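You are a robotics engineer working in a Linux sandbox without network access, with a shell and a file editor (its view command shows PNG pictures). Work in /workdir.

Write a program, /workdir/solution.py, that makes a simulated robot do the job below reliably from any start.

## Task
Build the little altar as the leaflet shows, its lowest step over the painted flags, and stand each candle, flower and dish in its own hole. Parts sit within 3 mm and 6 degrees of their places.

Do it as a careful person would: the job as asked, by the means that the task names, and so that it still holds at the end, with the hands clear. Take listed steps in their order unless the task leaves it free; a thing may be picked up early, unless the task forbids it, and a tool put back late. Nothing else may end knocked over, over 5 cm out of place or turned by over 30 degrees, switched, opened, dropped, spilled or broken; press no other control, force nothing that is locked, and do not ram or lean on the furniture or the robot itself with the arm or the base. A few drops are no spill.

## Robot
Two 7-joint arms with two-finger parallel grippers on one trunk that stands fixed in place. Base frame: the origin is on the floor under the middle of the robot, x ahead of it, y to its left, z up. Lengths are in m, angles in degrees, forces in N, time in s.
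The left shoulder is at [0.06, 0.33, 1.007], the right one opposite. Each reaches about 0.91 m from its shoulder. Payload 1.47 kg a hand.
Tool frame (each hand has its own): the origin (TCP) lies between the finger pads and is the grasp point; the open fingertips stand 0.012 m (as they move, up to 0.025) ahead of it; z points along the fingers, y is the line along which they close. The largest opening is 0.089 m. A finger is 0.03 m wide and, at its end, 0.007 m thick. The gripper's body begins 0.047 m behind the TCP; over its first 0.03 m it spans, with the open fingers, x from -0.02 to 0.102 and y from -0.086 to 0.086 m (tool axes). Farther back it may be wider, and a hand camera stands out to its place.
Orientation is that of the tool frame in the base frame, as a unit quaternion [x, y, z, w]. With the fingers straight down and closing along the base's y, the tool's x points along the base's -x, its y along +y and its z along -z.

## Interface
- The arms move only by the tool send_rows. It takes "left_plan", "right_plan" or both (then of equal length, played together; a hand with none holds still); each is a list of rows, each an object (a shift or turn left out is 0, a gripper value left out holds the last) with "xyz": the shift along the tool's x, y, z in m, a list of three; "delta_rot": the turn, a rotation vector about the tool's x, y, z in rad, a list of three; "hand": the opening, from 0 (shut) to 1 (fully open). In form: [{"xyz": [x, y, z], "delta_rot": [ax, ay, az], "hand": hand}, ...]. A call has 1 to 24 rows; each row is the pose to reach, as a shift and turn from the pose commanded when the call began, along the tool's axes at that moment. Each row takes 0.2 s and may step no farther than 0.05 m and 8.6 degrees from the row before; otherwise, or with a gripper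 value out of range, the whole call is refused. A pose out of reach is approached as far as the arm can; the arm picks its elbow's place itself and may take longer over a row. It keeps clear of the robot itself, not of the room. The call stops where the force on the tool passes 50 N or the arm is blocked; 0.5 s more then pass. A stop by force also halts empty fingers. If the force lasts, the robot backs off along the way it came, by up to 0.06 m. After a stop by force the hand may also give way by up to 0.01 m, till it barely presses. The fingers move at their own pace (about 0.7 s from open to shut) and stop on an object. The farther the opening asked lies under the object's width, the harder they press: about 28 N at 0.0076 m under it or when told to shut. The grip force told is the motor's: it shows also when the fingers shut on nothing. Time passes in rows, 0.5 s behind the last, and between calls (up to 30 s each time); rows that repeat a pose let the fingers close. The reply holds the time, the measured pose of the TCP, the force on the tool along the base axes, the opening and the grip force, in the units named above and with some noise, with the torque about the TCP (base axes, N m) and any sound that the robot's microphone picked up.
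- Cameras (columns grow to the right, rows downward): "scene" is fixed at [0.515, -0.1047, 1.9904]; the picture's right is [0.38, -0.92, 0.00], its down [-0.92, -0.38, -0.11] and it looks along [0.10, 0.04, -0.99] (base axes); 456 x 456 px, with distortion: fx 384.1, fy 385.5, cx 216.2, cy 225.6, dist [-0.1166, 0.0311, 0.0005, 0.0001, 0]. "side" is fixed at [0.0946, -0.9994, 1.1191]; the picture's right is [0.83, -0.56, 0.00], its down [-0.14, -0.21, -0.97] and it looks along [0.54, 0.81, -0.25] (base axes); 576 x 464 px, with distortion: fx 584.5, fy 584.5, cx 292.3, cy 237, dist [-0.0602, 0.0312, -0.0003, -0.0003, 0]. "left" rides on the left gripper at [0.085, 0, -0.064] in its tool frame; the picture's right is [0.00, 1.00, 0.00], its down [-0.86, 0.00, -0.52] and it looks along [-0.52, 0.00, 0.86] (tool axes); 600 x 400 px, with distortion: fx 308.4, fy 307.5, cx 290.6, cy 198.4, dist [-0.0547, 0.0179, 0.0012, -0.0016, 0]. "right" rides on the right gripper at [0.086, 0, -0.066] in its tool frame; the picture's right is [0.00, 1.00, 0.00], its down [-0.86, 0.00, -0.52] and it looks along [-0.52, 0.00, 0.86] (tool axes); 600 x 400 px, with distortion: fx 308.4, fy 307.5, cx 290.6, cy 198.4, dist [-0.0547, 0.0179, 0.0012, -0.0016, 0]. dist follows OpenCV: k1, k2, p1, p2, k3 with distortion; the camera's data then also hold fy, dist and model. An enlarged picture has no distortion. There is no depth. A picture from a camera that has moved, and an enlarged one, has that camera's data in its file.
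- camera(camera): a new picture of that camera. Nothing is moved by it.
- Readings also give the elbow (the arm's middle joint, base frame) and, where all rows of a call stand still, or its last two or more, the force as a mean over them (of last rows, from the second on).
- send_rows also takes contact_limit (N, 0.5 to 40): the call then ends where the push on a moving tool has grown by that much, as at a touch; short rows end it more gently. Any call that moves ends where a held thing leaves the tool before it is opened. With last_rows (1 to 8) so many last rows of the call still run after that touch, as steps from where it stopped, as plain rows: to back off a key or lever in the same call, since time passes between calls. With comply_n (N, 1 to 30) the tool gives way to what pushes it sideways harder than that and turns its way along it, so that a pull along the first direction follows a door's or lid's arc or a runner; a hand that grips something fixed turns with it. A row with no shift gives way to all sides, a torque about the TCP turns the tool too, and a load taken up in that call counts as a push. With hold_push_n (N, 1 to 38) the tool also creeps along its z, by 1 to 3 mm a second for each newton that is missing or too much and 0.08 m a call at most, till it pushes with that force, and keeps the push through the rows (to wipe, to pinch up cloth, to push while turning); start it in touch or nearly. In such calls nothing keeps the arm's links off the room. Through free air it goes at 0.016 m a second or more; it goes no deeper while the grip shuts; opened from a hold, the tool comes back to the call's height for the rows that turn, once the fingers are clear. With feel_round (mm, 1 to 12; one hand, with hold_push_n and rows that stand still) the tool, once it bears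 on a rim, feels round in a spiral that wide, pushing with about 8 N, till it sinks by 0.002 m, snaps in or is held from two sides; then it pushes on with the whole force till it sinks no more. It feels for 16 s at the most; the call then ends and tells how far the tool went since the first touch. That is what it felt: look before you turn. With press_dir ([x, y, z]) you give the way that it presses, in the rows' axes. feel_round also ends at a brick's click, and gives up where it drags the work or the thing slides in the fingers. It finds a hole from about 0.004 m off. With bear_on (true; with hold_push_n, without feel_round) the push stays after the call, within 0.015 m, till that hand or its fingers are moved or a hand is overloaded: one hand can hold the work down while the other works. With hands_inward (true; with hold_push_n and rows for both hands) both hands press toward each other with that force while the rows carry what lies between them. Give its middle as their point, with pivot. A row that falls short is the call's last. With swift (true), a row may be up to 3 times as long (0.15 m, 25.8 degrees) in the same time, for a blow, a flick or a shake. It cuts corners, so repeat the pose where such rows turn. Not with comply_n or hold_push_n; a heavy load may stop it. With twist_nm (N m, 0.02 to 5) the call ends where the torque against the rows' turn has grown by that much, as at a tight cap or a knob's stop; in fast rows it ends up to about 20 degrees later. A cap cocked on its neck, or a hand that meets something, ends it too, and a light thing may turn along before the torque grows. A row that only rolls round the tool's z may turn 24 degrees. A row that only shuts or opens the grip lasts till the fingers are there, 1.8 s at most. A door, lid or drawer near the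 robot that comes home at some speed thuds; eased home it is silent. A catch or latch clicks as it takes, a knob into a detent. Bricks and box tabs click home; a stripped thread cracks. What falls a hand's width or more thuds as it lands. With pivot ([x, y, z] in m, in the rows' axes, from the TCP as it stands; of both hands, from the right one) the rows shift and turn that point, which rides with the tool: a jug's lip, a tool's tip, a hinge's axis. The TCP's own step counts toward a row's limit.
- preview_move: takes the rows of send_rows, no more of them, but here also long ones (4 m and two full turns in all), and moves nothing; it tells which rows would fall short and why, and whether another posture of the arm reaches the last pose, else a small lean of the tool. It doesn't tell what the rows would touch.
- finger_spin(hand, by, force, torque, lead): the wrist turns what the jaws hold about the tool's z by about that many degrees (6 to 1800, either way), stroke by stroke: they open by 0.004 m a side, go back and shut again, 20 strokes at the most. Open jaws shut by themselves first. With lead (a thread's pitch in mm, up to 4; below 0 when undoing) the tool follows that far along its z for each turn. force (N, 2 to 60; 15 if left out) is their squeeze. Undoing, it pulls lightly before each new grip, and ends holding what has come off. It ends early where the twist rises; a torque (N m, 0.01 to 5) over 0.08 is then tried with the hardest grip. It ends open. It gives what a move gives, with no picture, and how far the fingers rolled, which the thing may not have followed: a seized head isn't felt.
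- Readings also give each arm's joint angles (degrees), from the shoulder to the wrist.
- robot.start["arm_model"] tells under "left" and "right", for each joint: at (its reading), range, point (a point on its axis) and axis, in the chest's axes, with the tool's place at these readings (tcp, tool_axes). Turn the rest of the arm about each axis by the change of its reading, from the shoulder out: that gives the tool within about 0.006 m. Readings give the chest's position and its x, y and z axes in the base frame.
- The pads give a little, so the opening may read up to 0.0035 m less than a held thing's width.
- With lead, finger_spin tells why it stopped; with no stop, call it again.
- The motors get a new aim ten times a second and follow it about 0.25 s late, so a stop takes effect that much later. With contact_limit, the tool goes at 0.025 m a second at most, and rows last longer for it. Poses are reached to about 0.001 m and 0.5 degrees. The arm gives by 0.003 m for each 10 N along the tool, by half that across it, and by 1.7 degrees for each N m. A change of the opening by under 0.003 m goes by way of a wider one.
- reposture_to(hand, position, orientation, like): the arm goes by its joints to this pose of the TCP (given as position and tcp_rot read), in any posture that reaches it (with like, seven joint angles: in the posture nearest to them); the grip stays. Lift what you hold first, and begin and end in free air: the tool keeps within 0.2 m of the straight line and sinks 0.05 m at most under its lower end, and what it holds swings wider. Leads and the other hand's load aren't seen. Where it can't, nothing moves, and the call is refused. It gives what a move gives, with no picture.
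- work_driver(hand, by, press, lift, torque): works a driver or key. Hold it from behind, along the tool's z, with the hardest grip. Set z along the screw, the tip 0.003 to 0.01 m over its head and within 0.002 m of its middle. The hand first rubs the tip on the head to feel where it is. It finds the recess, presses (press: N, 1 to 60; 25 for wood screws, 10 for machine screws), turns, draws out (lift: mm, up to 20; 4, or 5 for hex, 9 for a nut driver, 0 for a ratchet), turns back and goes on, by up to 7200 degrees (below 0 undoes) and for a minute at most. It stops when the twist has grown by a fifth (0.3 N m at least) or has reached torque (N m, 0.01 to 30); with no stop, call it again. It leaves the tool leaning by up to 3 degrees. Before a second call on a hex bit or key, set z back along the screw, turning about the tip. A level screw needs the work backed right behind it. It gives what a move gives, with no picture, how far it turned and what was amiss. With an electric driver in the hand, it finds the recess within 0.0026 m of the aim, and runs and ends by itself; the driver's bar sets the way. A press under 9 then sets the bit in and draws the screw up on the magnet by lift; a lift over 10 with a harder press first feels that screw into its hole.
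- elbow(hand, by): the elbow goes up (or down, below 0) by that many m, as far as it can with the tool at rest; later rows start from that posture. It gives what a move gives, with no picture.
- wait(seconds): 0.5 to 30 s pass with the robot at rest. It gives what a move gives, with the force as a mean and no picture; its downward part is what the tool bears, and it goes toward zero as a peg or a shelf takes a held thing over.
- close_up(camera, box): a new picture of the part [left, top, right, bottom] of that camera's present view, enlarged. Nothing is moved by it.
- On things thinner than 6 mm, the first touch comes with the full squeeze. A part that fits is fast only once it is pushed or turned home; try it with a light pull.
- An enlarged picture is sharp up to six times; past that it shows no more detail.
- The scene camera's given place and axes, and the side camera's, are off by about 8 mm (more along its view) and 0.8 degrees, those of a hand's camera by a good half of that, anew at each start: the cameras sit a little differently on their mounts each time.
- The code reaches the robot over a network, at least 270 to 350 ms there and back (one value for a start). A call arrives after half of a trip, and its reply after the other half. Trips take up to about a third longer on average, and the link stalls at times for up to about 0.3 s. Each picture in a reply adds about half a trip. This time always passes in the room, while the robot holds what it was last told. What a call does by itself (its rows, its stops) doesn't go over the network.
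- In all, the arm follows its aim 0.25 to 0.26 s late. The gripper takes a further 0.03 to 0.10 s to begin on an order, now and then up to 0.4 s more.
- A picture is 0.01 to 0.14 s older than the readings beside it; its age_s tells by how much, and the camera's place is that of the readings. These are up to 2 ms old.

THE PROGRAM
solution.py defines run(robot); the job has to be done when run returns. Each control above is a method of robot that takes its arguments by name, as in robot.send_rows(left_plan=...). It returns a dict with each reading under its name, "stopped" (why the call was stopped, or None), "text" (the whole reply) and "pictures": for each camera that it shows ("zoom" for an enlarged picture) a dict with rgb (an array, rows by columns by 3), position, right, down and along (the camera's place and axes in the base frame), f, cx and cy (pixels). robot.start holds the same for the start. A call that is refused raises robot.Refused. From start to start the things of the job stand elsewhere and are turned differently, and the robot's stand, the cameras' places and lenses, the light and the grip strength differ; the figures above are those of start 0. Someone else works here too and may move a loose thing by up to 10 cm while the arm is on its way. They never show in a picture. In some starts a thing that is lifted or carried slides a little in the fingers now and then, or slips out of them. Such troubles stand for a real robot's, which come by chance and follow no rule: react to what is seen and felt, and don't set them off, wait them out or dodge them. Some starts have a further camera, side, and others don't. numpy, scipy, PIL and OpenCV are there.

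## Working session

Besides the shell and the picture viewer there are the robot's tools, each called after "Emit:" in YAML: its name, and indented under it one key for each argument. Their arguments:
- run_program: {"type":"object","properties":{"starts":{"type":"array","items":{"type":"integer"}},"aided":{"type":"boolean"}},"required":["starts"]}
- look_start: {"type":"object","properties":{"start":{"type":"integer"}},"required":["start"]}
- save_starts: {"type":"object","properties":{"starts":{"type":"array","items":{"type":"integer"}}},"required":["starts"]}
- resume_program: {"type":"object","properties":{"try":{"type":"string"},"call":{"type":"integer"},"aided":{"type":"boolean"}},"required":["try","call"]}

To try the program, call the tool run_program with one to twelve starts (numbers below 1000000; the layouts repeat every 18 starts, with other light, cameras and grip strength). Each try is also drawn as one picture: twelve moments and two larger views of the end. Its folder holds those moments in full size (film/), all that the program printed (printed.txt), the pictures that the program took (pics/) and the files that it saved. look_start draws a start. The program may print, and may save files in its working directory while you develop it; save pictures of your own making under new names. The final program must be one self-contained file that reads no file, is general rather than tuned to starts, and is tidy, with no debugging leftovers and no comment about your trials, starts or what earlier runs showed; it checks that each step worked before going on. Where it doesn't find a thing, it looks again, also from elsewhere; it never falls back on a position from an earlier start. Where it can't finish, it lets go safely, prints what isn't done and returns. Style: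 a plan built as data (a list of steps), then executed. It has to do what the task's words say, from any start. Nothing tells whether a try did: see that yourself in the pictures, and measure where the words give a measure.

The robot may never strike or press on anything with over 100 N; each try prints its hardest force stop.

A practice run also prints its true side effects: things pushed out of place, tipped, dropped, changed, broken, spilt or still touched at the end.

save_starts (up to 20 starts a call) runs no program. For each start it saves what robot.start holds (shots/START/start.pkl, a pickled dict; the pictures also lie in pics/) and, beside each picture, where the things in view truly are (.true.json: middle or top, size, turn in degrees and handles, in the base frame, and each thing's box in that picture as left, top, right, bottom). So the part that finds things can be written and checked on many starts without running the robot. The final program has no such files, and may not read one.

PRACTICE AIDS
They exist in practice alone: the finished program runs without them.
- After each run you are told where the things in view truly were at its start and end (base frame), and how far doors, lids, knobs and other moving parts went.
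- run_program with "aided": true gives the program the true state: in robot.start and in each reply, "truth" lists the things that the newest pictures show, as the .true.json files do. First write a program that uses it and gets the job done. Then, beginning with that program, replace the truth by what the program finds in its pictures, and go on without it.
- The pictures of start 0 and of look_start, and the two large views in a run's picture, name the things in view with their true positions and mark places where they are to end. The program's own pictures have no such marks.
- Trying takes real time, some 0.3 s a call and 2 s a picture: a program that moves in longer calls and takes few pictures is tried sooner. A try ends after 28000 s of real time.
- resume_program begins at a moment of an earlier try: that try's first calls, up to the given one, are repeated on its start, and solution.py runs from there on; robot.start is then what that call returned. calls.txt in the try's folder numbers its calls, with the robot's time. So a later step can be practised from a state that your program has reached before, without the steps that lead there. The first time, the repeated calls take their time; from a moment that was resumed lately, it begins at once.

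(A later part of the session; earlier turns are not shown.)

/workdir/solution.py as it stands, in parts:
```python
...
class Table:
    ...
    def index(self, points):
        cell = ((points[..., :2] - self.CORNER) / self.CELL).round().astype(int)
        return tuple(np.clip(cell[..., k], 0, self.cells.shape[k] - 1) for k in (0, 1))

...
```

Emit:
run_program:
  starts: [158,159,160,161,162,163,164,165,166,167,168,169]

```text
start 158: the program ran to its end; ended at 1018 s after 448 calls; force stops 0; side effects: none; picture: runs/024_start158/film.png
truly, at the start (base frame, m): altar base middle [0.772, -0.058, 0.751], turned -77.0 degrees; stepped side middle [0.845, -0.272, 0.8], turned -90.0 degrees; stepped side middle [0.845, -0.328, 0.8], turned -90.0 degrees; altar step middle [0.719, 0.17, 0.756], turned 1.0 degrees; altar step middle [0.736, 0.343, 0.756], turned 0.0 degrees; altar step middle [0.72, 0.263, 0.756], turned 2.0 degrees; wooden cross middle [0.695, -0.32, 0.799], turned -90.0 degrees; arch post middle [0.645, -0.27, 0.791], turned -90.0 degrees; potted marigold middle [0.695, -0.27, 0.772], turned -90.0 degrees; altar candle middle [0.645, -0.32, 0.773], turned -90.0 degrees; altar candle middle [0.595, -0.32, 0.773], turned -90.0 degrees; gourd bowl middle [0.588, -0.004, 0.753], turned -91.0 degrees; arch post middle [0.645, -0.37, 0.791], turned -90.0 degrees; potted marigold middle [0.695, -0.37, 0.772], turned -90.0 degrees; altar candle middle [0.595, -0.27, 0.773], turned -90.0 degrees; altar candle middle [0.595, -0.37, 0.773], turned -90.0 degrees
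truly, at the end (base frame, m): altar base middle [0.772, -0.058, 0.751], turned -77.0 degrees; stepped side middle [0.845, -0.273, 0.8], turned -90.0 degrees; stepped side middle [0.803, -0.17, 0.766], turned -59.0 degrees; altar step middle [0.719, 0.17, 0.756], turned 1.0 degrees; altar step middle [0.736, 0.343, 0.756], turned 0.0 degrees; altar step middle [0.72, 0.263, 0.756], turned 2.0 degrees; wooden cross middle [0.695, -0.32, 0.799], turned -90.0 degrees; arch post middle [0.645, -0.27, 0.791], turned -90.0 degrees; potted marigold middle [0.695, -0.27, 0.772], turned -90.0 degrees; altar candle middle [0.645, -0.32, 0.773], turned -90.0 degrees; altar candle middle [0.595, -0.32, 0.773], turned -90.0 degrees; gourd bowl middle [0.588, -0.004, 0.753], turned -91.0 degrees; arch post middle [0.645, -0.37, 0.791], turned -90.0 degrees; potted marigold middle [0.695, -0.37, 0.772], turned -90.0 degrees; altar candle middle [0.595, -0.27, 0.773], turned -90.0 degrees; altar candle middle [0.595, -0.37, 0.773], turned -90.0 degrees
Trouble in the step mount: the wood side slipped out of the fingers
Trouble in the step mount: the wood side won't go in
Trouble in the step mount: the wood side won't go in
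Trouble in the step mount: the wood side won't go in
Trouble in the step mount: the wood side won't go in
Trouble in the step mount: the wood side won't go in
Stopped, because the wood side won't go in. Not done:
   mount wood side at (0, -100, 22)
   draw_base
   mount wood side at (0, 100, 22)
   mount purple step at (-60, 0, 52)
   mount orange step at (0, 0, 82)
   mount pink step at (60, 0, 112)
   mount green cross at (60, 0, 120)
   mount yellow marigold at (60, -60, 120)
   mount yellow marigold at (60, 60, 120)
   mount wood post at (60, -118, 120)
   mount wood post at (60, 118, 120)
   mount green arch at (60, 0, 190)
   mount white candle at (0, -72, 90)
   mount blue candle at (0, -24, 90)
   mount blue candle at (0, 24, 90)
   mount white candle at (0, 72, 90)
   mount red pot at (-60, 0, 60)
   mount cream bowl at (-60, -68, 60)
   mount cream bowl at (-60, 68, 60)
   inspect

start 159: the program ran to its end; ended at 1427 s after 674 calls; force stops 0; side effects: none; picture: runs/024_start159/film.png
truly, at the start (base frame, m): altar base middle [0.789, -0.062, 0.751], turned -70.0 degrees; stepped side middle [0.845, -0.272, 0.8], turned -90.0 degrees; stepped side middle [0.845, -0.328, 0.8], turned -90.0 degrees; altar step middle [0.741, 0.161, 0.756], turned 1.0 degrees; altar step middle [0.74, 0.393, 0.754], turned -1.0 degrees; altar step middle [0.758, 0.268, 0.756], turned 0.0 degrees; wooden cross middle [0.695, -0.32, 0.799], turned -90.0 degrees; arch post middle [0.645, -0.27, 0.791], turned -90.0 degrees; potted marigold middle [0.695, -0.27, 0.772], turned -90.0 degrees; altar candle middle [0.645, -0.32, 0.773], turned -90.0 degrees; altar candle middle [0.595, -0.32, 0.773], turned -90.0 degrees; gourd bowl middle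 [0.585, 0.071, 0.753], turned -76.0 degrees; arch post middle [0.645, -0.37, 0.791], turned -90.0 degrees; potted marigold middle [0.695, -0.37, 0.772], turned -90.0 degrees; altar candle middle [0.595, -0.27, 0.773], turned -90.0 degrees; altar candle middle [0.595, -0.37, 0.773], turned -90.0 degrees
truly, at the end (base frame, m): altar base middle [0.625, -0.06, 0.751], turned -90.0 degrees; stepped side middle [0.624, -0.16, 0.802], turned -90.0 degrees; stepped side middle [0.626, 0.041, 0.802], turned -90.0 degrees; altar step middle [0.565, -0.059, 0.796], turned -91.0 degrees; altar step middle [0.625, -0.059, 0.826], turned -91.0 degrees; altar step middle [0.685, -0.06, 0.856], turned -91.0 degrees; wooden cross middle [0.685, -0.06, 0.903], turned -90.0 degrees; arch post middle [0.686, 0.058, 0.895], turned -88.0 degrees; potted marigold middle [0.686, 0.0, 0.877], turned -46.0 degrees; altar candle middle [0.624, -0.131, 0.847], turned 9.0 degrees; altar candle middle [0.626, -0.035, 0.847], turned 11.0 degrees; gourd bowl middle [0.565, -0.126, 0.807], turned -99.0 degrees; arch post middle [0.684, -0.178, 0.895], turned -73.0 degrees; potted marigold middle [0.685, -0.12, 0.877], turned -67.0 degrees; altar candle middle [0.626, 0.013, 0.847], turned 2.0 degrees; altar candle middle [0.625, -0.083, 0.847], turned 11.0 degrees
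Trouble in the step mount: the orange step slipped out of the fingers
Trouble in the step mount: the orange step slipped out of the fingers
The altar is built.

start 160: the program ran to its end; ended at 1399 s after 651 calls; force stops 0; side effects: none; picture: runs/024_start160/film.png
truly, at the start (base frame, m): altar base middle [0.807, -0.025, 0.751], turned -93.0 degrees; stepped side middle [0.845, -0.272, 0.8], turned -90.0 degrees; stepped side middle [0.845, -0.328, 0.8], turned -90.0 degrees; altar step middle [0.722, 0.175, 0.756], turned 0.0 degrees; altar step middle [0.773, 0.373, 0.756], turned -1.0 degrees; altar step middle [0.737, 0.285, 0.756], turned -2.0 degrees; wooden cross middle [0.695, -0.32, 0.799], turned -90.0 degrees; arch post middle [0.645, -0.27, 0.791], turned -90.0 degrees; potted marigold middle [0.695, -0.27, 0.772], turned -90.0 degrees; altar candle middle [0.645, -0.32, 0.773], turned -90.0 degrees; altar candle middle [0.595, -0.32, 0.773], turned -90.0 degrees; gourd bowl middle [0.598, 0.091, 0.753], turned -119.0 degrees; arch post middle [0.645, -0.37, 0.791], turned -90.0 degrees; potted marigold middle [0.695, -0.37, 0.772], turned -90.0 degrees; altar candle middle [0.595, -0.27, 0.773], turned -90.0 degrees; altar candle middle [0.595, -0.37, 0.773], turned -90.0 degrees
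truly, at the end (base frame, m): altar base middle [0.627, -0.06, 0.751], turned -91.0 degrees; stepped side middle [0.626, -0.16, 0.802], turned -91.0 degrees; stepped side middle [0.628, 0.04, 0.802], turned -91.0 degrees; altar step middle [0.567, -0.059, 0.796], turned -91.0 degrees; altar step middle [0.627, -0.06, 0.826], turned -91.0 degrees; altar step middle [0.687, -0.061, 0.856], turned -91.0 degrees; wooden cross middle [0.686, -0.06, 0.903], turned -91.0 degrees; arch post middle [0.688, 0.057, 0.895], turned -91.0 degrees; potted marigold middle [0.687, 0.0, 0.877], turned -58.0 degrees; altar candle middle [0.627, -0.132, 0.847], turned 7.0 degrees; altar candle middle [0.628, -0.036, 0.847], turned -1.0 degrees; gourd bowl middle [0.566, -0.127, 0.807], turned -159.0 degrees; arch post middle [0.685, -0.179, 0.895], turned -80.0 degrees; potted marigold middle [0.685, -0.121, 0.877], turned -61.0 degrees; altar candle middle [0.628, 0.012, 0.847], turned 4.0 degrees; altar candle middle [0.627, -0.084, 0.847], turned 11.0 degrees
Trouble in the step draw_base: the cream bowl isn't where it was
The altar is built.

start 161: the program ran to its end; ended at 1330 s after 635 calls; force stops 0; side effects: none; picture: runs/024_start161/film.png
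truly, at the start (base frame, m): altar base middle [0.791, -0.053, 0.751], turned -115.0 degrees; stepped side middle [0.845, -0.272, 0.8], turned -90.0 degrees; stepped side middle [0.845, -0.328, 0.8], turned -90.0 degrees; altar step middle [0.701, 0.171, 0.756], turned 2.0 degrees; altar step middle [0.722, 0.371, 0.756], turned -1.0 degrees; altar step middle [0.701, 0.258, 0.756], turned 1.0 degrees; wooden cross middle [0.695, -0.32, 0.799], turned -90.0 degrees; arch post middle [0.645, -0.27, 0.791], turned -90.0 degrees; potted marigold middle [0.695, -0.27, 0.772], turned -90.0 degrees; altar candle middle [0.645, -0.32, 0.773], turned -90.0 degrees; altar candle middle [0.595, -0.32, 0.773], turned -90.0 degrees; gourd bowl middle [0.59, 0.083, 0.753], turned -86.0 degrees; arch post middle [0.645, -0.37, 0.791], turned -90.0 degrees; potted marigold middle [0.695, -0.37, 0.772], turned -90.0 degrees; altar candle middle [0.595, -0.27, 0.773], turned -90.0 degrees; altar candle middle [0.595, -0.37, 0.773], turned -90.0 degrees
truly, at the end (base frame, m): altar base middle [0.627, -0.057, 0.751], turned -91.0 degrees; stepped side middle [0.625, -0.157, 0.802], turned -91.0 degrees; stepped side middle [0.63, 0.043, 0.802], turned -91.0 degrees; altar step middle [0.567, -0.057, 0.796], turned -91.0 degrees; altar step middle [0.628, -0.057, 0.826], turned -91.0 degrees; altar step middle [0.687, -0.058, 0.856], turned -91.0 degrees; wooden cross middle [0.687, -0.058, 0.903], turned -91.0 degrees; arch post middle [0.689, 0.06, 0.895], turned -91.0 degrees; potted marigold middle [0.686, -0.118, 0.877], turned -76.0 degrees; altar candle middle [0.626, -0.129, 0.847], turned 11.0 degrees; altar candle middle [0.629, -0.034, 0.847], turned -1.0 degrees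; gourd bowl middle [0.566, -0.125, 0.807], turned -87.0 degrees; arch post middle [0.685, -0.176, 0.895], turned -74.0 degrees; potted marigold middle [0.688, 0.002, 0.877], turned -31.0 degrees; altar candle middle [0.63, 0.015, 0.847], turned -4.0 degrees; altar candle middle [0.627, -0.081, 0.847], turned 12.0 degrees
The altar is built.

start 162: the program ran to its end; ended at 1406 s after 664 calls; force stops 0; side effects: none; picture: runs/024_start162/film.png
truly, at the start (base frame, m): altar base middle [0.764, -0.029, 0.751], turned -91.0 degrees; stepped side middle [0.845, -0.272, 0.8], turned -90.0 degrees; stepped side middle [0.845, -0.328, 0.8], turned -90.0 degrees; altar step middle [0.723, 0.167, 0.756], turned 0.0 degrees; altar step middle [0.741, 0.369, 0.756], turned 5.0 degrees; altar step middle [0.776, 0.261, 0.756], turned 2.0 degrees; wooden cross middle [0.695, -0.32, 0.799], turned -90.0 degrees; arch post middle [0.645, -0.27, 0.791], turned -90.0 degrees; potted marigold middle [0.695, -0.27, 0.772], turned -90.0 degrees; altar candle middle [0.645, -0.32, 0.773], turned -90.0 degrees; altar candle middle [0.595, -0.32, 0.773], turned -90.0 degrees; gourd bowl middle [0.592, 0.076, 0.753], turned -71.0 degrees; arch post middle [0.645, -0.37, 0.791], turned -90.0 degrees; potted marigold middle [0.695, -0.37, 0.772], turned -90.0 degrees; altar candle middle [0.595, -0.27, 0.773], turned -90.0 degrees; altar candle middle [0.595, -0.37, 0.773], turned -90.0 degrees
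truly, at the end (base frame, m): altar base middle [0.629, -0.06, 0.751], turned -91.0 degrees; stepped side middle [0.631, 0.04, 0.802], turned -91.0 degrees; stepped side middle [0.628, -0.16, 0.802], turned -91.0 degrees; altar step middle [0.57, -0.059, 0.796], turned -91.0 degrees; altar step middle [0.63, -0.059, 0.826], turned -91.0 degrees; altar step middle [0.69, -0.061, 0.856], turned -91.0 degrees; wooden cross middle [0.689, -0.061, 0.903], turned -91.0 degrees; arch post middle [0.691, 0.058, 0.895], turned -88.0 degrees; potted marigold middle [0.691, 0.0, 0.877], turned -54.0 degrees; altar candle middle [0.629, -0.131, 0.847], turned 8.0 degrees; altar candle middle [0.631, -0.035, 0.847], turned 11.0 degrees; gourd bowl middle [0.571, 0.009, 0.807], turned -106.0 degrees; arch post middle [0.688, -0.179, 0.895], turned -72.0 degrees; potted marigold middle [0.688, -0.121, 0.877], turned -69.0 degrees; altar candle middle [0.632, 0.013, 0.847], turned 3.0 degrees; altar candle middle [0.63, -0.083, 0.847], turned 10.0 degrees
Trouble in the step mount: the purple step slipped out of the fingers
The altar is built.

start 163: the program ran to its end; ended at 1292 s after 622 calls; force stops 0; side effects: none; picture: runs/024_start163/film.png
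truly, at the start (base frame, m): altar base middle [0.795, -0.028, 0.751], turned -90.0 degrees; stepped side middle [0.845, -0.272, 0.8], turned -90.0 degrees; stepped side middle [0.845, -0.328, 0.8], turned -90.0 degrees; altar step middle [0.74, 0.163, 0.756], turned 1.0 degrees; altar step middle [0.74, 0.347, 0.756], turned 0.0 degrees; altar step middle [0.72, 0.257, 0.756], turned 5.0 degrees; wooden cross middle [0.695, -0.32, 0.799], turned -90.0 degrees; arch post middle [0.645, -0.27, 0.791], turned -90.0 degrees; potted marigold middle [0.695, -0.27, 0.772], turned -90.0 degrees; altar candle middle [0.645, -0.32, 0.773], turned -90.0 degrees; altar candle middle [0.595, -0.32, 0.773], turned -90.0 degrees; gourd bowl middle [0.597, 0.074, 0.753], turned -109.0 degrees; arch post middle [0.645, -0.37, 0.791], turned -90.0 degrees; potted marigold middle [0.695, -0.37, 0.772], turned -90.0 degrees; altar candle middle [0.595, -0.27, 0.773], turned -90.0 degrees; altar candle middle [0.595, -0.37, 0.773], turned -90.0 degrees
truly, at the end (base frame, m): altar base middle [0.628, -0.059, 0.751], turned -90.0 degrees; stepped side middle [0.627, -0.159, 0.802], turned -90.0 degrees; stepped side middle [0.629, 0.041, 0.802], turned -90.0 degrees; altar step middle [0.568, -0.059, 0.796], turned -90.0 degrees; altar step middle [0.628, -0.059, 0.826], turned -90.0 degrees; altar step middle [0.688, -0.06, 0.856], turned -90.0 degrees; wooden cross middle [0.688, -0.06, 0.903], turned -90.0 degrees; arch post middle [0.687, -0.177, 0.895], turned -83.0 degrees; potted marigold middle [0.688, -0.12, 0.877], turned -113.0 degrees; altar candle middle [0.628, -0.131, 0.847], turned 1.0 degrees; altar candle middle [0.629, -0.035, 0.847], turned 0.0 degrees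; gourd bowl middle [0.569, 0.008, 0.807], turned -139.0 degrees; arch post middle [0.689, 0.058, 0.895], turned -33.0 degrees; potted marigold middle [0.688, 0.0, 0.877], turned -11.0 degrees; altar candle middle [0.629, 0.012, 0.847], turned 8.0 degrees; altar candle middle [0.628, -0.083, 0.847], turned 13.0 degrees
The altar is built.

start 164: the program ran to its end; ended at 1318 s after 657 calls; force stops 0; side effects: none; picture: runs/024_start164/film.png
truly, at the start (base frame, m): altar base middle [0.796, -0.053, 0.751], turned -103.0 degrees; stepped side middle [0.845, -0.272, 0.8], turned -90.0 degrees; stepped side middle [0.845, -0.328, 0.8], turned -90.0 degrees; altar step middle [0.742, 0.174, 0.756], turned -3.0 degrees; altar step middle [0.683, 0.344, 0.754], turned 2.0 degrees; altar step middle [0.779, 0.26, 0.756], turned 1.0 degrees; wooden cross middle [0.695, -0.32, 0.799], turned -90.0 degrees; arch post middle [0.645, -0.27, 0.791], turned -90.0 degrees; potted marigold middle [0.695, -0.27, 0.772], turned -90.0 degrees; altar candle middle [0.645, -0.32, 0.773], turned -90.0 degrees; altar candle middle [0.595, -0.32, 0.773], turned -90.0 degrees; gourd bowl middle [0.562, 0.067, 0.753], turned -83.0 degrees; arch post middle [0.645, -0.37, 0.791], turned -90.0 degrees; potted marigold middle [0.695, -0.37, 0.772], turned -90.0 degrees; altar candle middle [0.595, -0.27, 0.773], turned -90.0 degrees; altar candle middle [0.595, -0.37, 0.773], turned -90.0 degrees
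truly, at the end (base frame, m): altar base middle [0.626, -0.059, 0.751], turned -91.0 degrees; stepped side middle [0.625, -0.159, 0.802], turned -91.0 degrees; stepped side middle [0.628, 0.041, 0.802], turned -91.0 degrees; altar step middle [0.566, -0.058, 0.796], turned -91.0 degrees; altar step middle [0.626, -0.059, 0.826], turned -91.0 degrees; altar step middle [0.687, -0.059, 0.856], turned -91.0 degrees; wooden cross middle [0.687, -0.06, 0.903], turned -91.0 degrees; arch post middle [0.689, 0.059, 0.895], turned -90.0 degrees; potted marigold middle [0.686, -0.119, 0.877], turned -77.0 degrees; altar candle middle [0.626, -0.131, 0.847], turned 10.0 degrees; altar candle middle [0.627, -0.035, 0.847], turned 4.0 degrees; gourd bowl middle [0.567, 0.01, 0.807], turned -125.0 degrees; arch post middle [0.685, -0.178, 0.895], turned -78.0 degrees; potted marigold middle [0.687, 0.001, 0.877], turned -34.0 degrees; altar candle middle [0.627, 0.013, 0.847], turned 5.0 degrees; altar candle middle [0.626, -0.083, 0.847], turned 14.0 degrees
Trouble in the step draw_base: the cream bowl isn't where it was
The altar is built.

start 165: the program ran to its end; ended at 1370 s after 650 calls; force stops 0; side effects: none; picture: runs/024_start165/film.png
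truly, at the start (base frame, m): altar base middle [0.79, -0.061, 0.751], turned -92.0 degrees; stepped side middle [0.845, -0.272, 0.8], turned -90.0 degrees; stepped side middle [0.845, -0.328, 0.8], turned -90.0 degrees; altar step middle [0.737, 0.144, 0.756], turned -1.0 degrees; altar step middle [0.703, 0.343, 0.756], turned 1.0 degrees; altar step middle [0.706, 0.246, 0.756], turned 1.0 degrees; wooden cross middle [0.695, -0.32, 0.799], turned -90.0 degrees; arch post middle [0.645, -0.27, 0.791], turned -90.0 degrees; potted marigold middle [0.695, -0.27, 0.772], turned -90.0 degrees; altar candle middle [0.645, -0.32, 0.773], turned -90.0 degrees; altar candle middle [0.595, -0.32, 0.773], turned -90.0 degrees; gourd bowl middle [0.64, 0.061, 0.753], turned -90.0 degrees; arch post middle [0.645, -0.37, 0.791], turned -90.0 degrees; potted marigold middle [0.695, -0.37, 0.772], turned -90.0 degrees; altar candle middle [0.595, -0.27, 0.773], turned -90.0 degrees; altar candle middle [0.595, -0.37, 0.773], turned -90.0 degrees
truly, at the end (base frame, m): altar base middle [0.625, -0.085, 0.751], turned -91.0 degrees; stepped side middle [0.626, 0.015, 0.802], turned -91.0 degrees; stepped side middle [0.623, -0.185, 0.802], turned -91.0 degrees; altar step middle [0.564, -0.084, 0.796], turned -91.0 degrees; altar step middle [0.624, -0.084, 0.826], turned -91.0 degrees; altar step middle [0.684, -0.086, 0.856], turned -91.0 degrees; wooden cross middle [0.684, -0.086, 0.903], turned -91.0 degrees; arch post middle [0.686, 0.032, 0.895], turned -82.0 degrees; potted marigold middle [0.685, -0.026, 0.877], turned -150.0 degrees; altar candle middle [0.626, -0.012, 0.847], turned -20.0 degrees; altar candle middle [0.625, -0.06, 0.847], turned 2.0 degrees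; gourd bowl middle [0.565, -0.017, 0.807], turned -105.0 degrees; arch post middle [0.682, -0.204, 0.895], turned -73.0 degrees; potted marigold middle [0.683, -0.146, 0.877], turned -62.0 degrees; altar candle middle [0.623, -0.156, 0.847], turned -5.0 degrees; altar candle middle [0.624, -0.108, 0.847], turned 14.0 degrees
Trouble in the step draw_base: the cream bowl isn't where it was
The altar is built.

start 166: the program ran to its end; ended at 1268 s after 633 calls; force stops 0; side effects: none; picture: runs/024_start166/film.png
truly, at the start (base frame, m): altar base middle [0.756, -0.061, 0.751], turned -86.0 degrees; stepped side middle [0.845, -0.272, 0.8], turned -90.0 degrees; stepped side middle [0.845, -0.328, 0.8], turned -90.0 degrees; altar step middle [0.7, 0.156, 0.756], turned -1.0 degrees; altar step middle [0.74, 0.347, 0.756], turned 0.0 degrees; altar step middle [0.723, 0.254, 0.756], turned 3.0 degrees; wooden cross middle [0.695, -0.32, 0.799], turned -90.0 degrees; arch post middle [0.645, -0.27, 0.791], turned -90.0 degrees; potted marigold middle [0.695, -0.27, 0.772], turned -90.0 degrees; altar candle middle [0.645, -0.32, 0.773], turned -90.0 degrees; altar candle middle [0.595, -0.32, 0.773], turned -90.0 degrees; gourd bowl middle [0.558, 0.063, 0.753], turned -84.0 degrees; arch post middle [0.645, -0.37, 0.791], turned -90.0 degrees; potted marigold middle [0.695, -0.37, 0.772], turned -90.0 degrees; altar candle middle [0.595, -0.27, 0.773], turned -90.0 degrees; altar candle middle [0.595, -0.37, 0.773], turned -90.0 degrees
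truly, at the end (base frame, m): altar base middle [0.626, -0.058, 0.751], turned -91.0 degrees; stepped side middle [0.628, 0.042, 0.802], turned -90.0 degrees; stepped side middle [0.626, -0.158, 0.802], turned -90.0 degrees; altar step middle [0.567, -0.058, 0.796], turned -90.0 degrees; altar step middle [0.627, -0.058, 0.826], turned -91.0 degrees; altar step middle [0.687, -0.058, 0.856], turned -91.0 degrees; wooden cross middle [0.687, -0.058, 0.903], turned -91.0 degrees; arch post middle [0.689, 0.06, 0.895], turned -87.0 degrees; potted marigold middle [0.687, 0.001, 0.877], turned -58.0 degrees; altar candle middle [0.626, -0.13, 0.847], turned 9.0 degrees; altar candle middle [0.627, -0.034, 0.847], turned 1.0 degrees; gourd bowl middle [0.567, 0.009, 0.807], turned -116.0 degrees; arch post middle [0.685, -0.176, 0.895], turned -77.0 degrees; potted marigold middle [0.686, -0.119, 0.877], turned -67.0 degrees; altar candle middle [0.628, 0.013, 0.847], turned -6.0 degrees; altar candle middle [0.627, -0.082, 0.847], turned 14.0 degrees
The altar is built.

start 167: the program ran to its end; ended at 738 s after 321 calls; force stops 0; side effects: none; picture: runs/024_start167/film.png
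truly, at the start (base frame, m): altar base middle [0.775, -0.053, 0.751], turned -78.0 degrees; stepped side middle [0.845, -0.272, 0.8], turned -90.0 degrees; stepped side middle [0.845, -0.328, 0.8], turned -90.0 degrees; altar step middle [0.758, 0.167, 0.756], turned 4.0 degrees; altar step middle [0.76, 0.393, 0.754], turned -4.0 degrees; altar step middle [0.72, 0.299, 0.756], turned -1.0 degrees; wooden cross middle [0.695, -0.32, 0.799], turned -90.0 degrees; arch post middle [0.645, -0.27, 0.791], turned -90.0 degrees; potted marigold middle [0.695, -0.27, 0.772], turned -90.0 degrees; altar candle middle [0.645, -0.32, 0.773], turned -90.0 degrees; altar candle middle [0.595, -0.32, 0.773], turned -90.0 degrees; gourd bowl middle [0.602, 0.009, 0.753], turned -79.0 degrees; arch post middle [0.645, -0.37, 0.791], turned -90.0 degrees; potted marigold middle [0.695, -0.37, 0.772], turned -90.0 degrees; altar candle middle [0.595, -0.27, 0.773], turned -90.0 degrees; altar candle middle [0.595, -0.37, 0.773], turned -90.0 degrees
truly, at the end (base frame, m): altar base middle [0.627, -0.06, 0.751], turned -91.0 degrees; stepped side middle [0.626, -0.16, 0.802], turned -90.0 degrees; stepped side middle [0.859, -0.409, 0.744], turned -124.0 degrees; altar step middle [0.758, 0.167, 0.756], turned 4.0 degrees; altar step middle [0.76, 0.393, 0.754], turned -4.0 degrees; altar step middle [0.72, 0.299, 0.756], turned -1.0 degrees; wooden cross middle [0.695, -0.32, 0.799], turned -90.0 degrees; arch post middle [0.645, -0.27, 0.791], turned -90.0 degrees; potted marigold middle [0.695, -0.27, 0.772], turned -90.0 degrees; altar candle middle [0.645, -0.32, 0.773], turned -90.0 degrees; altar candle middle [0.595, -0.32, 0.773], turned -90.0 degrees; gourd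 bowl middle [0.568, -0.476, 0.753], turned -123.0 degrees; arch post middle [0.645, -0.37, 0.791], turned -90.0 degrees; potted marigold middle [0.695, -0.37, 0.772], turned -90.0 degrees; altar candle middle [0.595, -0.27, 0.773], turned -90.0 degrees; altar candle middle [0.595, -0.37, 0.773], turned -90.0 degrees
Trouble in the step mount: the wood side slipped out of the fingers
Trouble in the step mount: the fingers shut to 0 mm on the wood side
Trouble in the step mount: the right hand was stopped: stopped in row 7 (right hand): the force on the tool changed by as much as was asked; the commanded pose now lies on the row's line, as far along as the tool got
Trouble in the step mount: the right hand was stopped: stopped in row 6 (right hand): the force on the tool changed by as much as was asked; the commanded pose now lies on the row's line, as far along as the tool got
Trouble in the step mount: the right hand was stopped: stopped in row 7 (right hand): the force on the tool changed by as much as was asked; the commanded pose now lies on the row's line, as far along as the tool got
Trouble in the step mount: the right hand was stopped: stopped in row 5 (right hand): the force on the tool changed by as much as was asked; the commanded pose now lies on the row's line, as far along as the tool got
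Trouble in the step mount: the right hand was stopped: stopped in row 6 (right hand): the force on the tool changed by as much as was asked; the commanded pose now lies on the row's line, as far along as the tool got
Stopped, because the right hand was stopped: stopped in row 6 (right hand): the force on the tool changed by as much as was asked; the commanded pose now lies on the row's line, as far along as the tool got. Not done:
   mount wood side at (0, 100, 22)
   mount purple step at (-60, 0, 52)
   mount orange step at (0, 0, 82)
   mount pink step at (60, 0, 112)
   mount green cross at (60, 0, 120)
   mount yellow marigold at (60, -60, 120)
   mount yellow marigold at (60, 60, 120)
   mount wood post at (60, -118, 120)
   mount wood post at (60, 118, 120)
   mount green arch at (60, 0, 190)
   mount white candle at (0, -72, 90)
   mount blue candle at (0, -24, 90)
   mount blue candle at (0, 24, 90)
   mount white candle at (0, 72, 90)
   mount red pot at (-60, 0, 60)
   mount cream bowl at (-60, -68, 60)
   mount cream bowl at (-60, 68, 60)
   inspect

start 168: the program ran to its end; ended at 1380 s after 673 calls; force stops 0; side effects: none; picture: runs/024_start168/film.png
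truly, at the start (base frame, m): altar base middle [0.796, -0.059, 0.751], turned -74.0 degrees; stepped side middle [0.845, -0.272, 0.8], turned -90.0 degrees; stepped side middle [0.845, -0.328, 0.8], turned -90.0 degrees; altar step middle [0.755, 0.159, 0.756], turned 0.0 degrees; altar step middle [0.74, 0.347, 0.756], turned 0.0 degrees; altar step middle [0.778, 0.248, 0.756], turned -4.0 degrees; wooden cross middle [0.695, -0.32, 0.799], turned -90.0 degrees; arch post middle [0.645, -0.27, 0.791], turned -90.0 degrees; potted marigold middle [0.695, -0.27, 0.772], turned -90.0 degrees; altar candle middle [0.645, -0.32, 0.773], turned -90.0 degrees; altar candle middle [0.595, -0.32, 0.773], turned -90.0 degrees; gourd bowl middle [0.593, 0.06, 0.753], turned -71.0 degrees; arch post middle [0.645, -0.37, 0.791], turned -90.0 degrees; potted marigold middle [0.695, -0.37, 0.772], turned -90.0 degrees; altar candle middle [0.595, -0.27, 0.773], turned -90.0 degrees; altar candle middle [0.595, -0.37, 0.773], turned -90.0 degrees
truly, at the end (base frame, m): altar base middle [0.626, -0.058, 0.751], turned -91.0 degrees; stepped side middle [0.625, -0.158, 0.802], turned -91.0 degrees; stepped side middle [0.627, 0.042, 0.802], turned -91.0 degrees; altar step middle [0.566, -0.057, 0.796], turned -90.0 degrees; altar step middle [0.626, -0.058, 0.826], turned -90.0 degrees; altar step middle [0.686, -0.059, 0.856], turned -91.0 degrees; wooden cross middle [0.686, -0.059, 0.903], turned -91.0 degrees; arch post middle [0.687, 0.059, 0.895], turned -88.0 degrees; potted marigold middle [0.685, -0.119, 0.877], turned -76.0 degrees; altar candle middle [0.626, -0.13, 0.847], turned 7.0 degrees; altar candle middle [0.627, -0.033, 0.847], turned 13.0 degrees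; gourd bowl middle [0.567, 0.011, 0.807], turned -97.0 degrees; arch post middle [0.684, -0.177, 0.895], turned -77.0 degrees; potted marigold middle [0.687, 0.001, 0.877], turned -31.0 degrees; altar candle middle [0.627, 0.015, 0.847], turned -4.0 degrees; altar candle middle [0.626, -0.081, 0.847], turned 15.0 degrees
Trouble in the step draw_base: the cream bowl isn't where it was
Trouble in the step mount: the purple step slipped out of the fingers
The altar is built.

start 169: the program ran to its end; ended at 1240 s after 618 calls; force stops 0; side effects: none; picture: runs/024_start169/film.png
truly, at the start (base frame, m): altar base middle [0.745, -0.062, 0.751], turned -92.0 degrees; stepped side middle [0.845, -0.272, 0.8], turned -90.0 degrees; stepped side middle [0.845, -0.328, 0.8], turned -90.0 degrees; altar step middle [0.744, 0.166, 0.756], turned 5.0 degrees; altar step middle [0.705, 0.368, 0.756], turned -1.0 degrees; altar step middle [0.755, 0.258, 0.756], turned 0.0 degrees; wooden cross middle [0.695, -0.32, 0.799], turned -90.0 degrees; arch post middle [0.645, -0.27, 0.791], turned -90.0 degrees; potted marigold middle [0.695, -0.27, 0.772], turned -90.0 degrees; altar candle middle [0.645, -0.32, 0.773], turned -90.0 degrees; altar candle middle [0.595, -0.32, 0.773], turned -90.0 degrees; gourd bowl middle [0.574, 0.074, 0.753], turned -88.0 degrees; arch post middle [0.645, -0.37, 0.791], turned -90.0 degrees; potted marigold middle [0.695, -0.37, 0.772], turned -90.0 degrees; altar candle middle [0.595, -0.27, 0.773], turned -90.0 degrees; altar candle middle [0.595, -0.37, 0.773], turned -90.0 degrees
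truly, at the end (base frame, m): altar base middle [0.628, -0.06, 0.751], turned -91.0 degrees; stepped side middle [0.63, 0.04, 0.802], turned -91.0 degrees; stepped side middle [0.626, -0.16, 0.802], turned -91.0 degrees; altar step middle [0.568, -0.059, 0.796], turned -91.0 degrees; altar step middle [0.628, -0.06, 0.826], turned -91.0 degrees; altar step middle [0.688, -0.061, 0.856], turned -91.0 degrees; wooden cross middle [0.688, -0.061, 0.903], turned -91.0 degrees; arch post middle [0.69, 0.058, 0.895], turned -78.0 degrees; potted marigold middle [0.689, -0.001, 0.877], turned -62.0 degrees; altar candle middle [0.626, -0.132, 0.847], turned 0.0 degrees; altar candle middle [0.628, -0.036, 0.847], turned 12.0 degrees; gourd bowl middle [0.569, 0.009, 0.807], turned -124.0 degrees; arch post middle [0.686, -0.179, 0.895], turned -75.0 degrees; potted marigold middle [0.686, -0.121, 0.877], turned -59.0 degrees; altar candle middle [0.629, 0.012, 0.847], turned 5.0 degrees; altar candle middle [0.628, -0.084, 0.847], turned 15.0 degrees
The altar is built.
```

```bash
cd /workdir; cmp solution.py final_024.py && echo same
python3 - <<'EOF'
import re
for r in '158 167'.split():
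    L=[l.split() for l in open(f'/workdir/runs/024_start{r}/calls.txt')]
    s=''.join({'send_rows':'m','wait':'w','close_up':'c','reposture_to':'r'}[l[3]] for l in L)
    k=0;o=''
    for i,ch in enumerate(s):
        if ch=='c': k+=1; o+=f'[{k}@{i+1}]'
        elif ch!='w': o+=ch
    print(r,o[o.index('[13@'):][:900])
EOF
```

```text
same
158 [13@42]mrm[14@47]m[15@50]m[16@53]mmmmmmmm[17@63]m[18@66]m[19@69]m[20@72][21@74][22@76][23@78]mm[24@82]m[25@85]m[26@88]m[27@91]m[28@94]mmrm[29@100]m[30@103]m[31@106]m[32@109]m[33@112]mrm[34@117]m[35@120]m[36@123]mmmmmm[37@131][38@132]mmm[39@137][40@138]mmm[41@143][42@144]mmmmmmmm[43@154]m[44@157]m[45@160]m[46@163][47@165][48@167][49@169]mm[50@173]m[51@176]m[52@179]m[53@182]m[54@185]mrmm[55@191][56@192]m[57@195][58@196]mmm[59@201][60@202]mmm[61@207][62@208]mmmmmmm[63@217]m[64@220]m[65@223]m[66@226][67@228][68@230][69@232]mm[70@236]m[71@239]m[72@242]mrm[73@247]m[74@250]mrmm[75@256][76@257]m[77@260][78@261]mmm[79@266][80@267]mmm[81@272][82@273]mmmmmmm[83@282]m[84@285]m[85@288]m[86@291][87@293][88@295][89@297]mm[90@301]m[91@304]m[92@307]m[93@310]m[94@313]mrmm[95@319][96@320]m[97@323][98@324]mmm[99@329][100@330]mmm[101@335][102@336]mmmmmmm[103@345]m[104@348]m[105@351]m[106@354][107@356][108@35
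167 [13@42]mrm[14@47]m[15@50]m[16@53]mmmmmm[17@61]m[18@64]m[19@67]m[20@70]mrm[21@75]m[22@78]m[23@81]mmmmmm[24@89][25@90]mmmm[26@96][27@97]m[28@100]m[29@103]m[30@106]mmmmmmmmm[31@117]m[32@120]m[33@123]mmmmmmmmm[34@134]m[35@137]m[36@140]mmmmmmmmmm[37@152]m[38@155]m[39@158]mmmmmm[40@166]mm[41@170]m[42@173]m[43@176]m[44@179]mmmmmm[45@187]m[46@190]m[47@193]mm[48@197]mm[49@201]m[50@204]mmmm[51@210]m[52@213]m[53@216]m[54@219]mm[55@223]m[56@226]m[57@229]m[58@232]m[59@235]m[60@238]mmmmrm[61@246]m[62@249]m[63@252]m[64@255]mrm[65@260]m[66@263]mmmm[67@269]m[68@272]m[69@275]mm[70@279]mm[71@283]m[72@286]m[73@289]m[74@292]mmmmrm[75@300]m[76@303]m[77@306]m[78@309]mmrm[79@315]m[80@318]mmm
```

View /workdir/runs/024_start158/film.png

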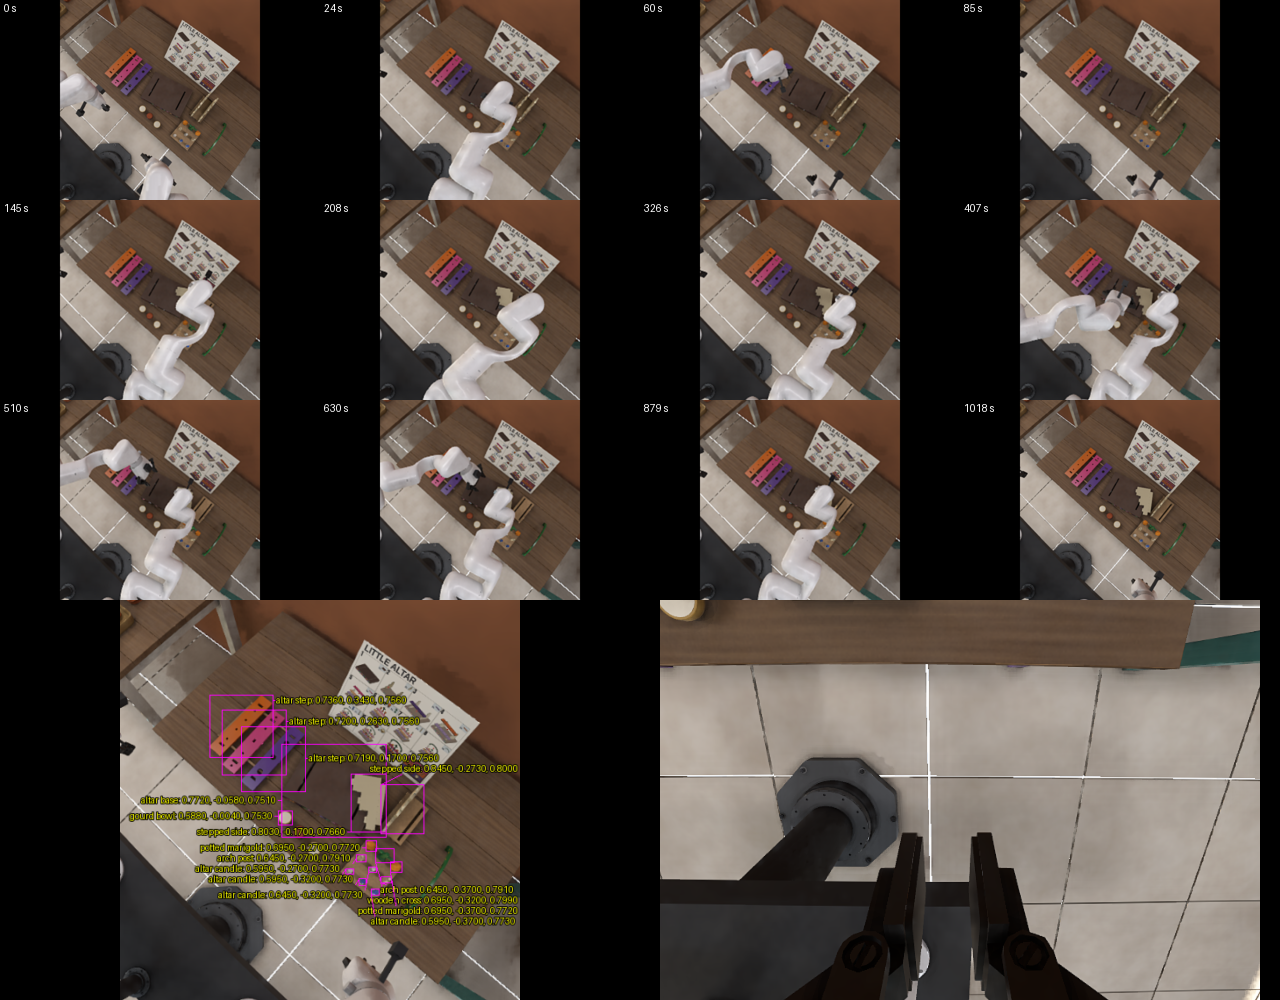

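```bash
cd /workdir && ls && wc -l src/* && cat build.sh && cat runs/024_start158/printed.txt && cat runs/024_start167/printed.txt
```

```text
__pycache__
build.sh
dev
final_020.py
final_024.py
montage.py
pics
runs
shots
solution.py
src
src_011
src_012
src_013
src_014
src_016
src_020
src_023
src_024
start0
v
   76 src/a_geom.py
  180 src/b_shapes.py
  264 src/c_fit.py
  207 src/d_find.py
  165 src/e_arms.py
  249 src/f_plan.py
  201 src/g_world.py
  260 src/h_sight.py
  354 src/i_job.py
 1956 total
#!/bin/bash
# ./build.sh dev|final
cd /workdir
if [ "$1" = final ]; then cat src/[a-z]_*.py | grep -v '# DEV$' > solution.py
else cat src/[a-z]_*.py dev/hooks.py > solution.py; fi
python3 -m py_compile solution.py && wc -l solution.py
Trouble in the step mount: the wood side slipped out of the fingers
Trouble in the step mount: the wood side won't go in
Trouble in the step mount: the wood side won't go in
Trouble in the step mount: the wood side won't go in
Trouble in the step mount: the wood side won't go in
Trouble in the step mount: the wood side won't go in
Stopped, because the wood side won't go in. Not done:
   mount wood side at (0, -100, 22)
   draw_base
   mount wood side at (0, 100, 22)
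   mount purple step at (-60, 0, 52)
   mount orange step at (0, 0, 82)
   mount pink step at (60, 0, 112)
   mount green cross at (60, 0, 120)
   mount yellow marigold at (60, -60, 120)
   mount yellow marigold at (60, 60, 120)
   mount wood post at (60, -118, 120)
   mount wood post at (60, 118, 120)
   mount green arch at (60, 0, 190)
   mount white candle at (0, -72, 90)
   mount blue candle at (0, -24, 90)
   mount blue candle at (0, 24, 90)
   mount white candle at (0, 72, 90)
   mount red pot at (-60, 0, 60)
   mount cream bowl at (-60, -68, 60)
   mount cream bowl at (-60, 68, 60)
   inspect
Trouble in the step mount: the wood side slipped out of the fingers
Trouble in the step mount: the fingers shut to 0 mm on the wood side
Trouble in the step mount: the right hand was stopped: stopped in row 7 (right hand): the force on the tool changed by as much as was asked; the commanded pose now lies on the row's line, as far along as the tool got
Trouble in the step mount: the right hand was stopped: stopped in row 6 (right hand): the force on the tool changed by as much as was asked; the commanded pose now lies on the row's line, as far along as the tool got
Trouble in the step mount: the right hand was stopped: stopped in row 7 (right hand): the force on the tool changed by as much as was asked; the commanded pose now lies on the row's line, as far along as the tool got
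Trouble in the step mount: the right hand was stopped: stopped in row 5 (right hand): the force on the tool changed by as much as was asked; the commanded pose now lies on the row's line, as far along as the tool got
Trouble in the step mount: the right hand was stopped: stopped in row 6 (right hand): the force on the tool changed by as much as was asked; the commanded pose now lies on the row's line, as far along as the tool got
Stopped, because the right hand was stopped: stopped in row 6 (right hand): the force on the tool changed by as much as was asked; the commanded pose now lies on the row's line, as far along as the tool got. Not done:
   mount wood side at (0, 100, 22)
   mount purple step at (-60, 0, 52)
   mount orange step at (0, 0, 82)
   mount pink step at (60, 0, 112)
   mount green cross at (60, 0, 120)
   mount yellow marigold at (60, -60, 120)
   mount yellow marigold at (60, 60, 120)
   mount wood post at (60, -118, 120)
   mount wood post at (60, 118, 120)
   mount green arch at (60, 0, 190)
   mount white candle at (0, -72, 90)
   mount blue candle at (0, -24, 90)
   mount blue candle at (0, 24, 90)
   mount white candle at (0, 72, 90)
   mount red pot at (-60, 0, 60)
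   mount cream bowl at (-60, -68, 60)
   mount cream bowl at (-60, 68, 60)
   inspect
```

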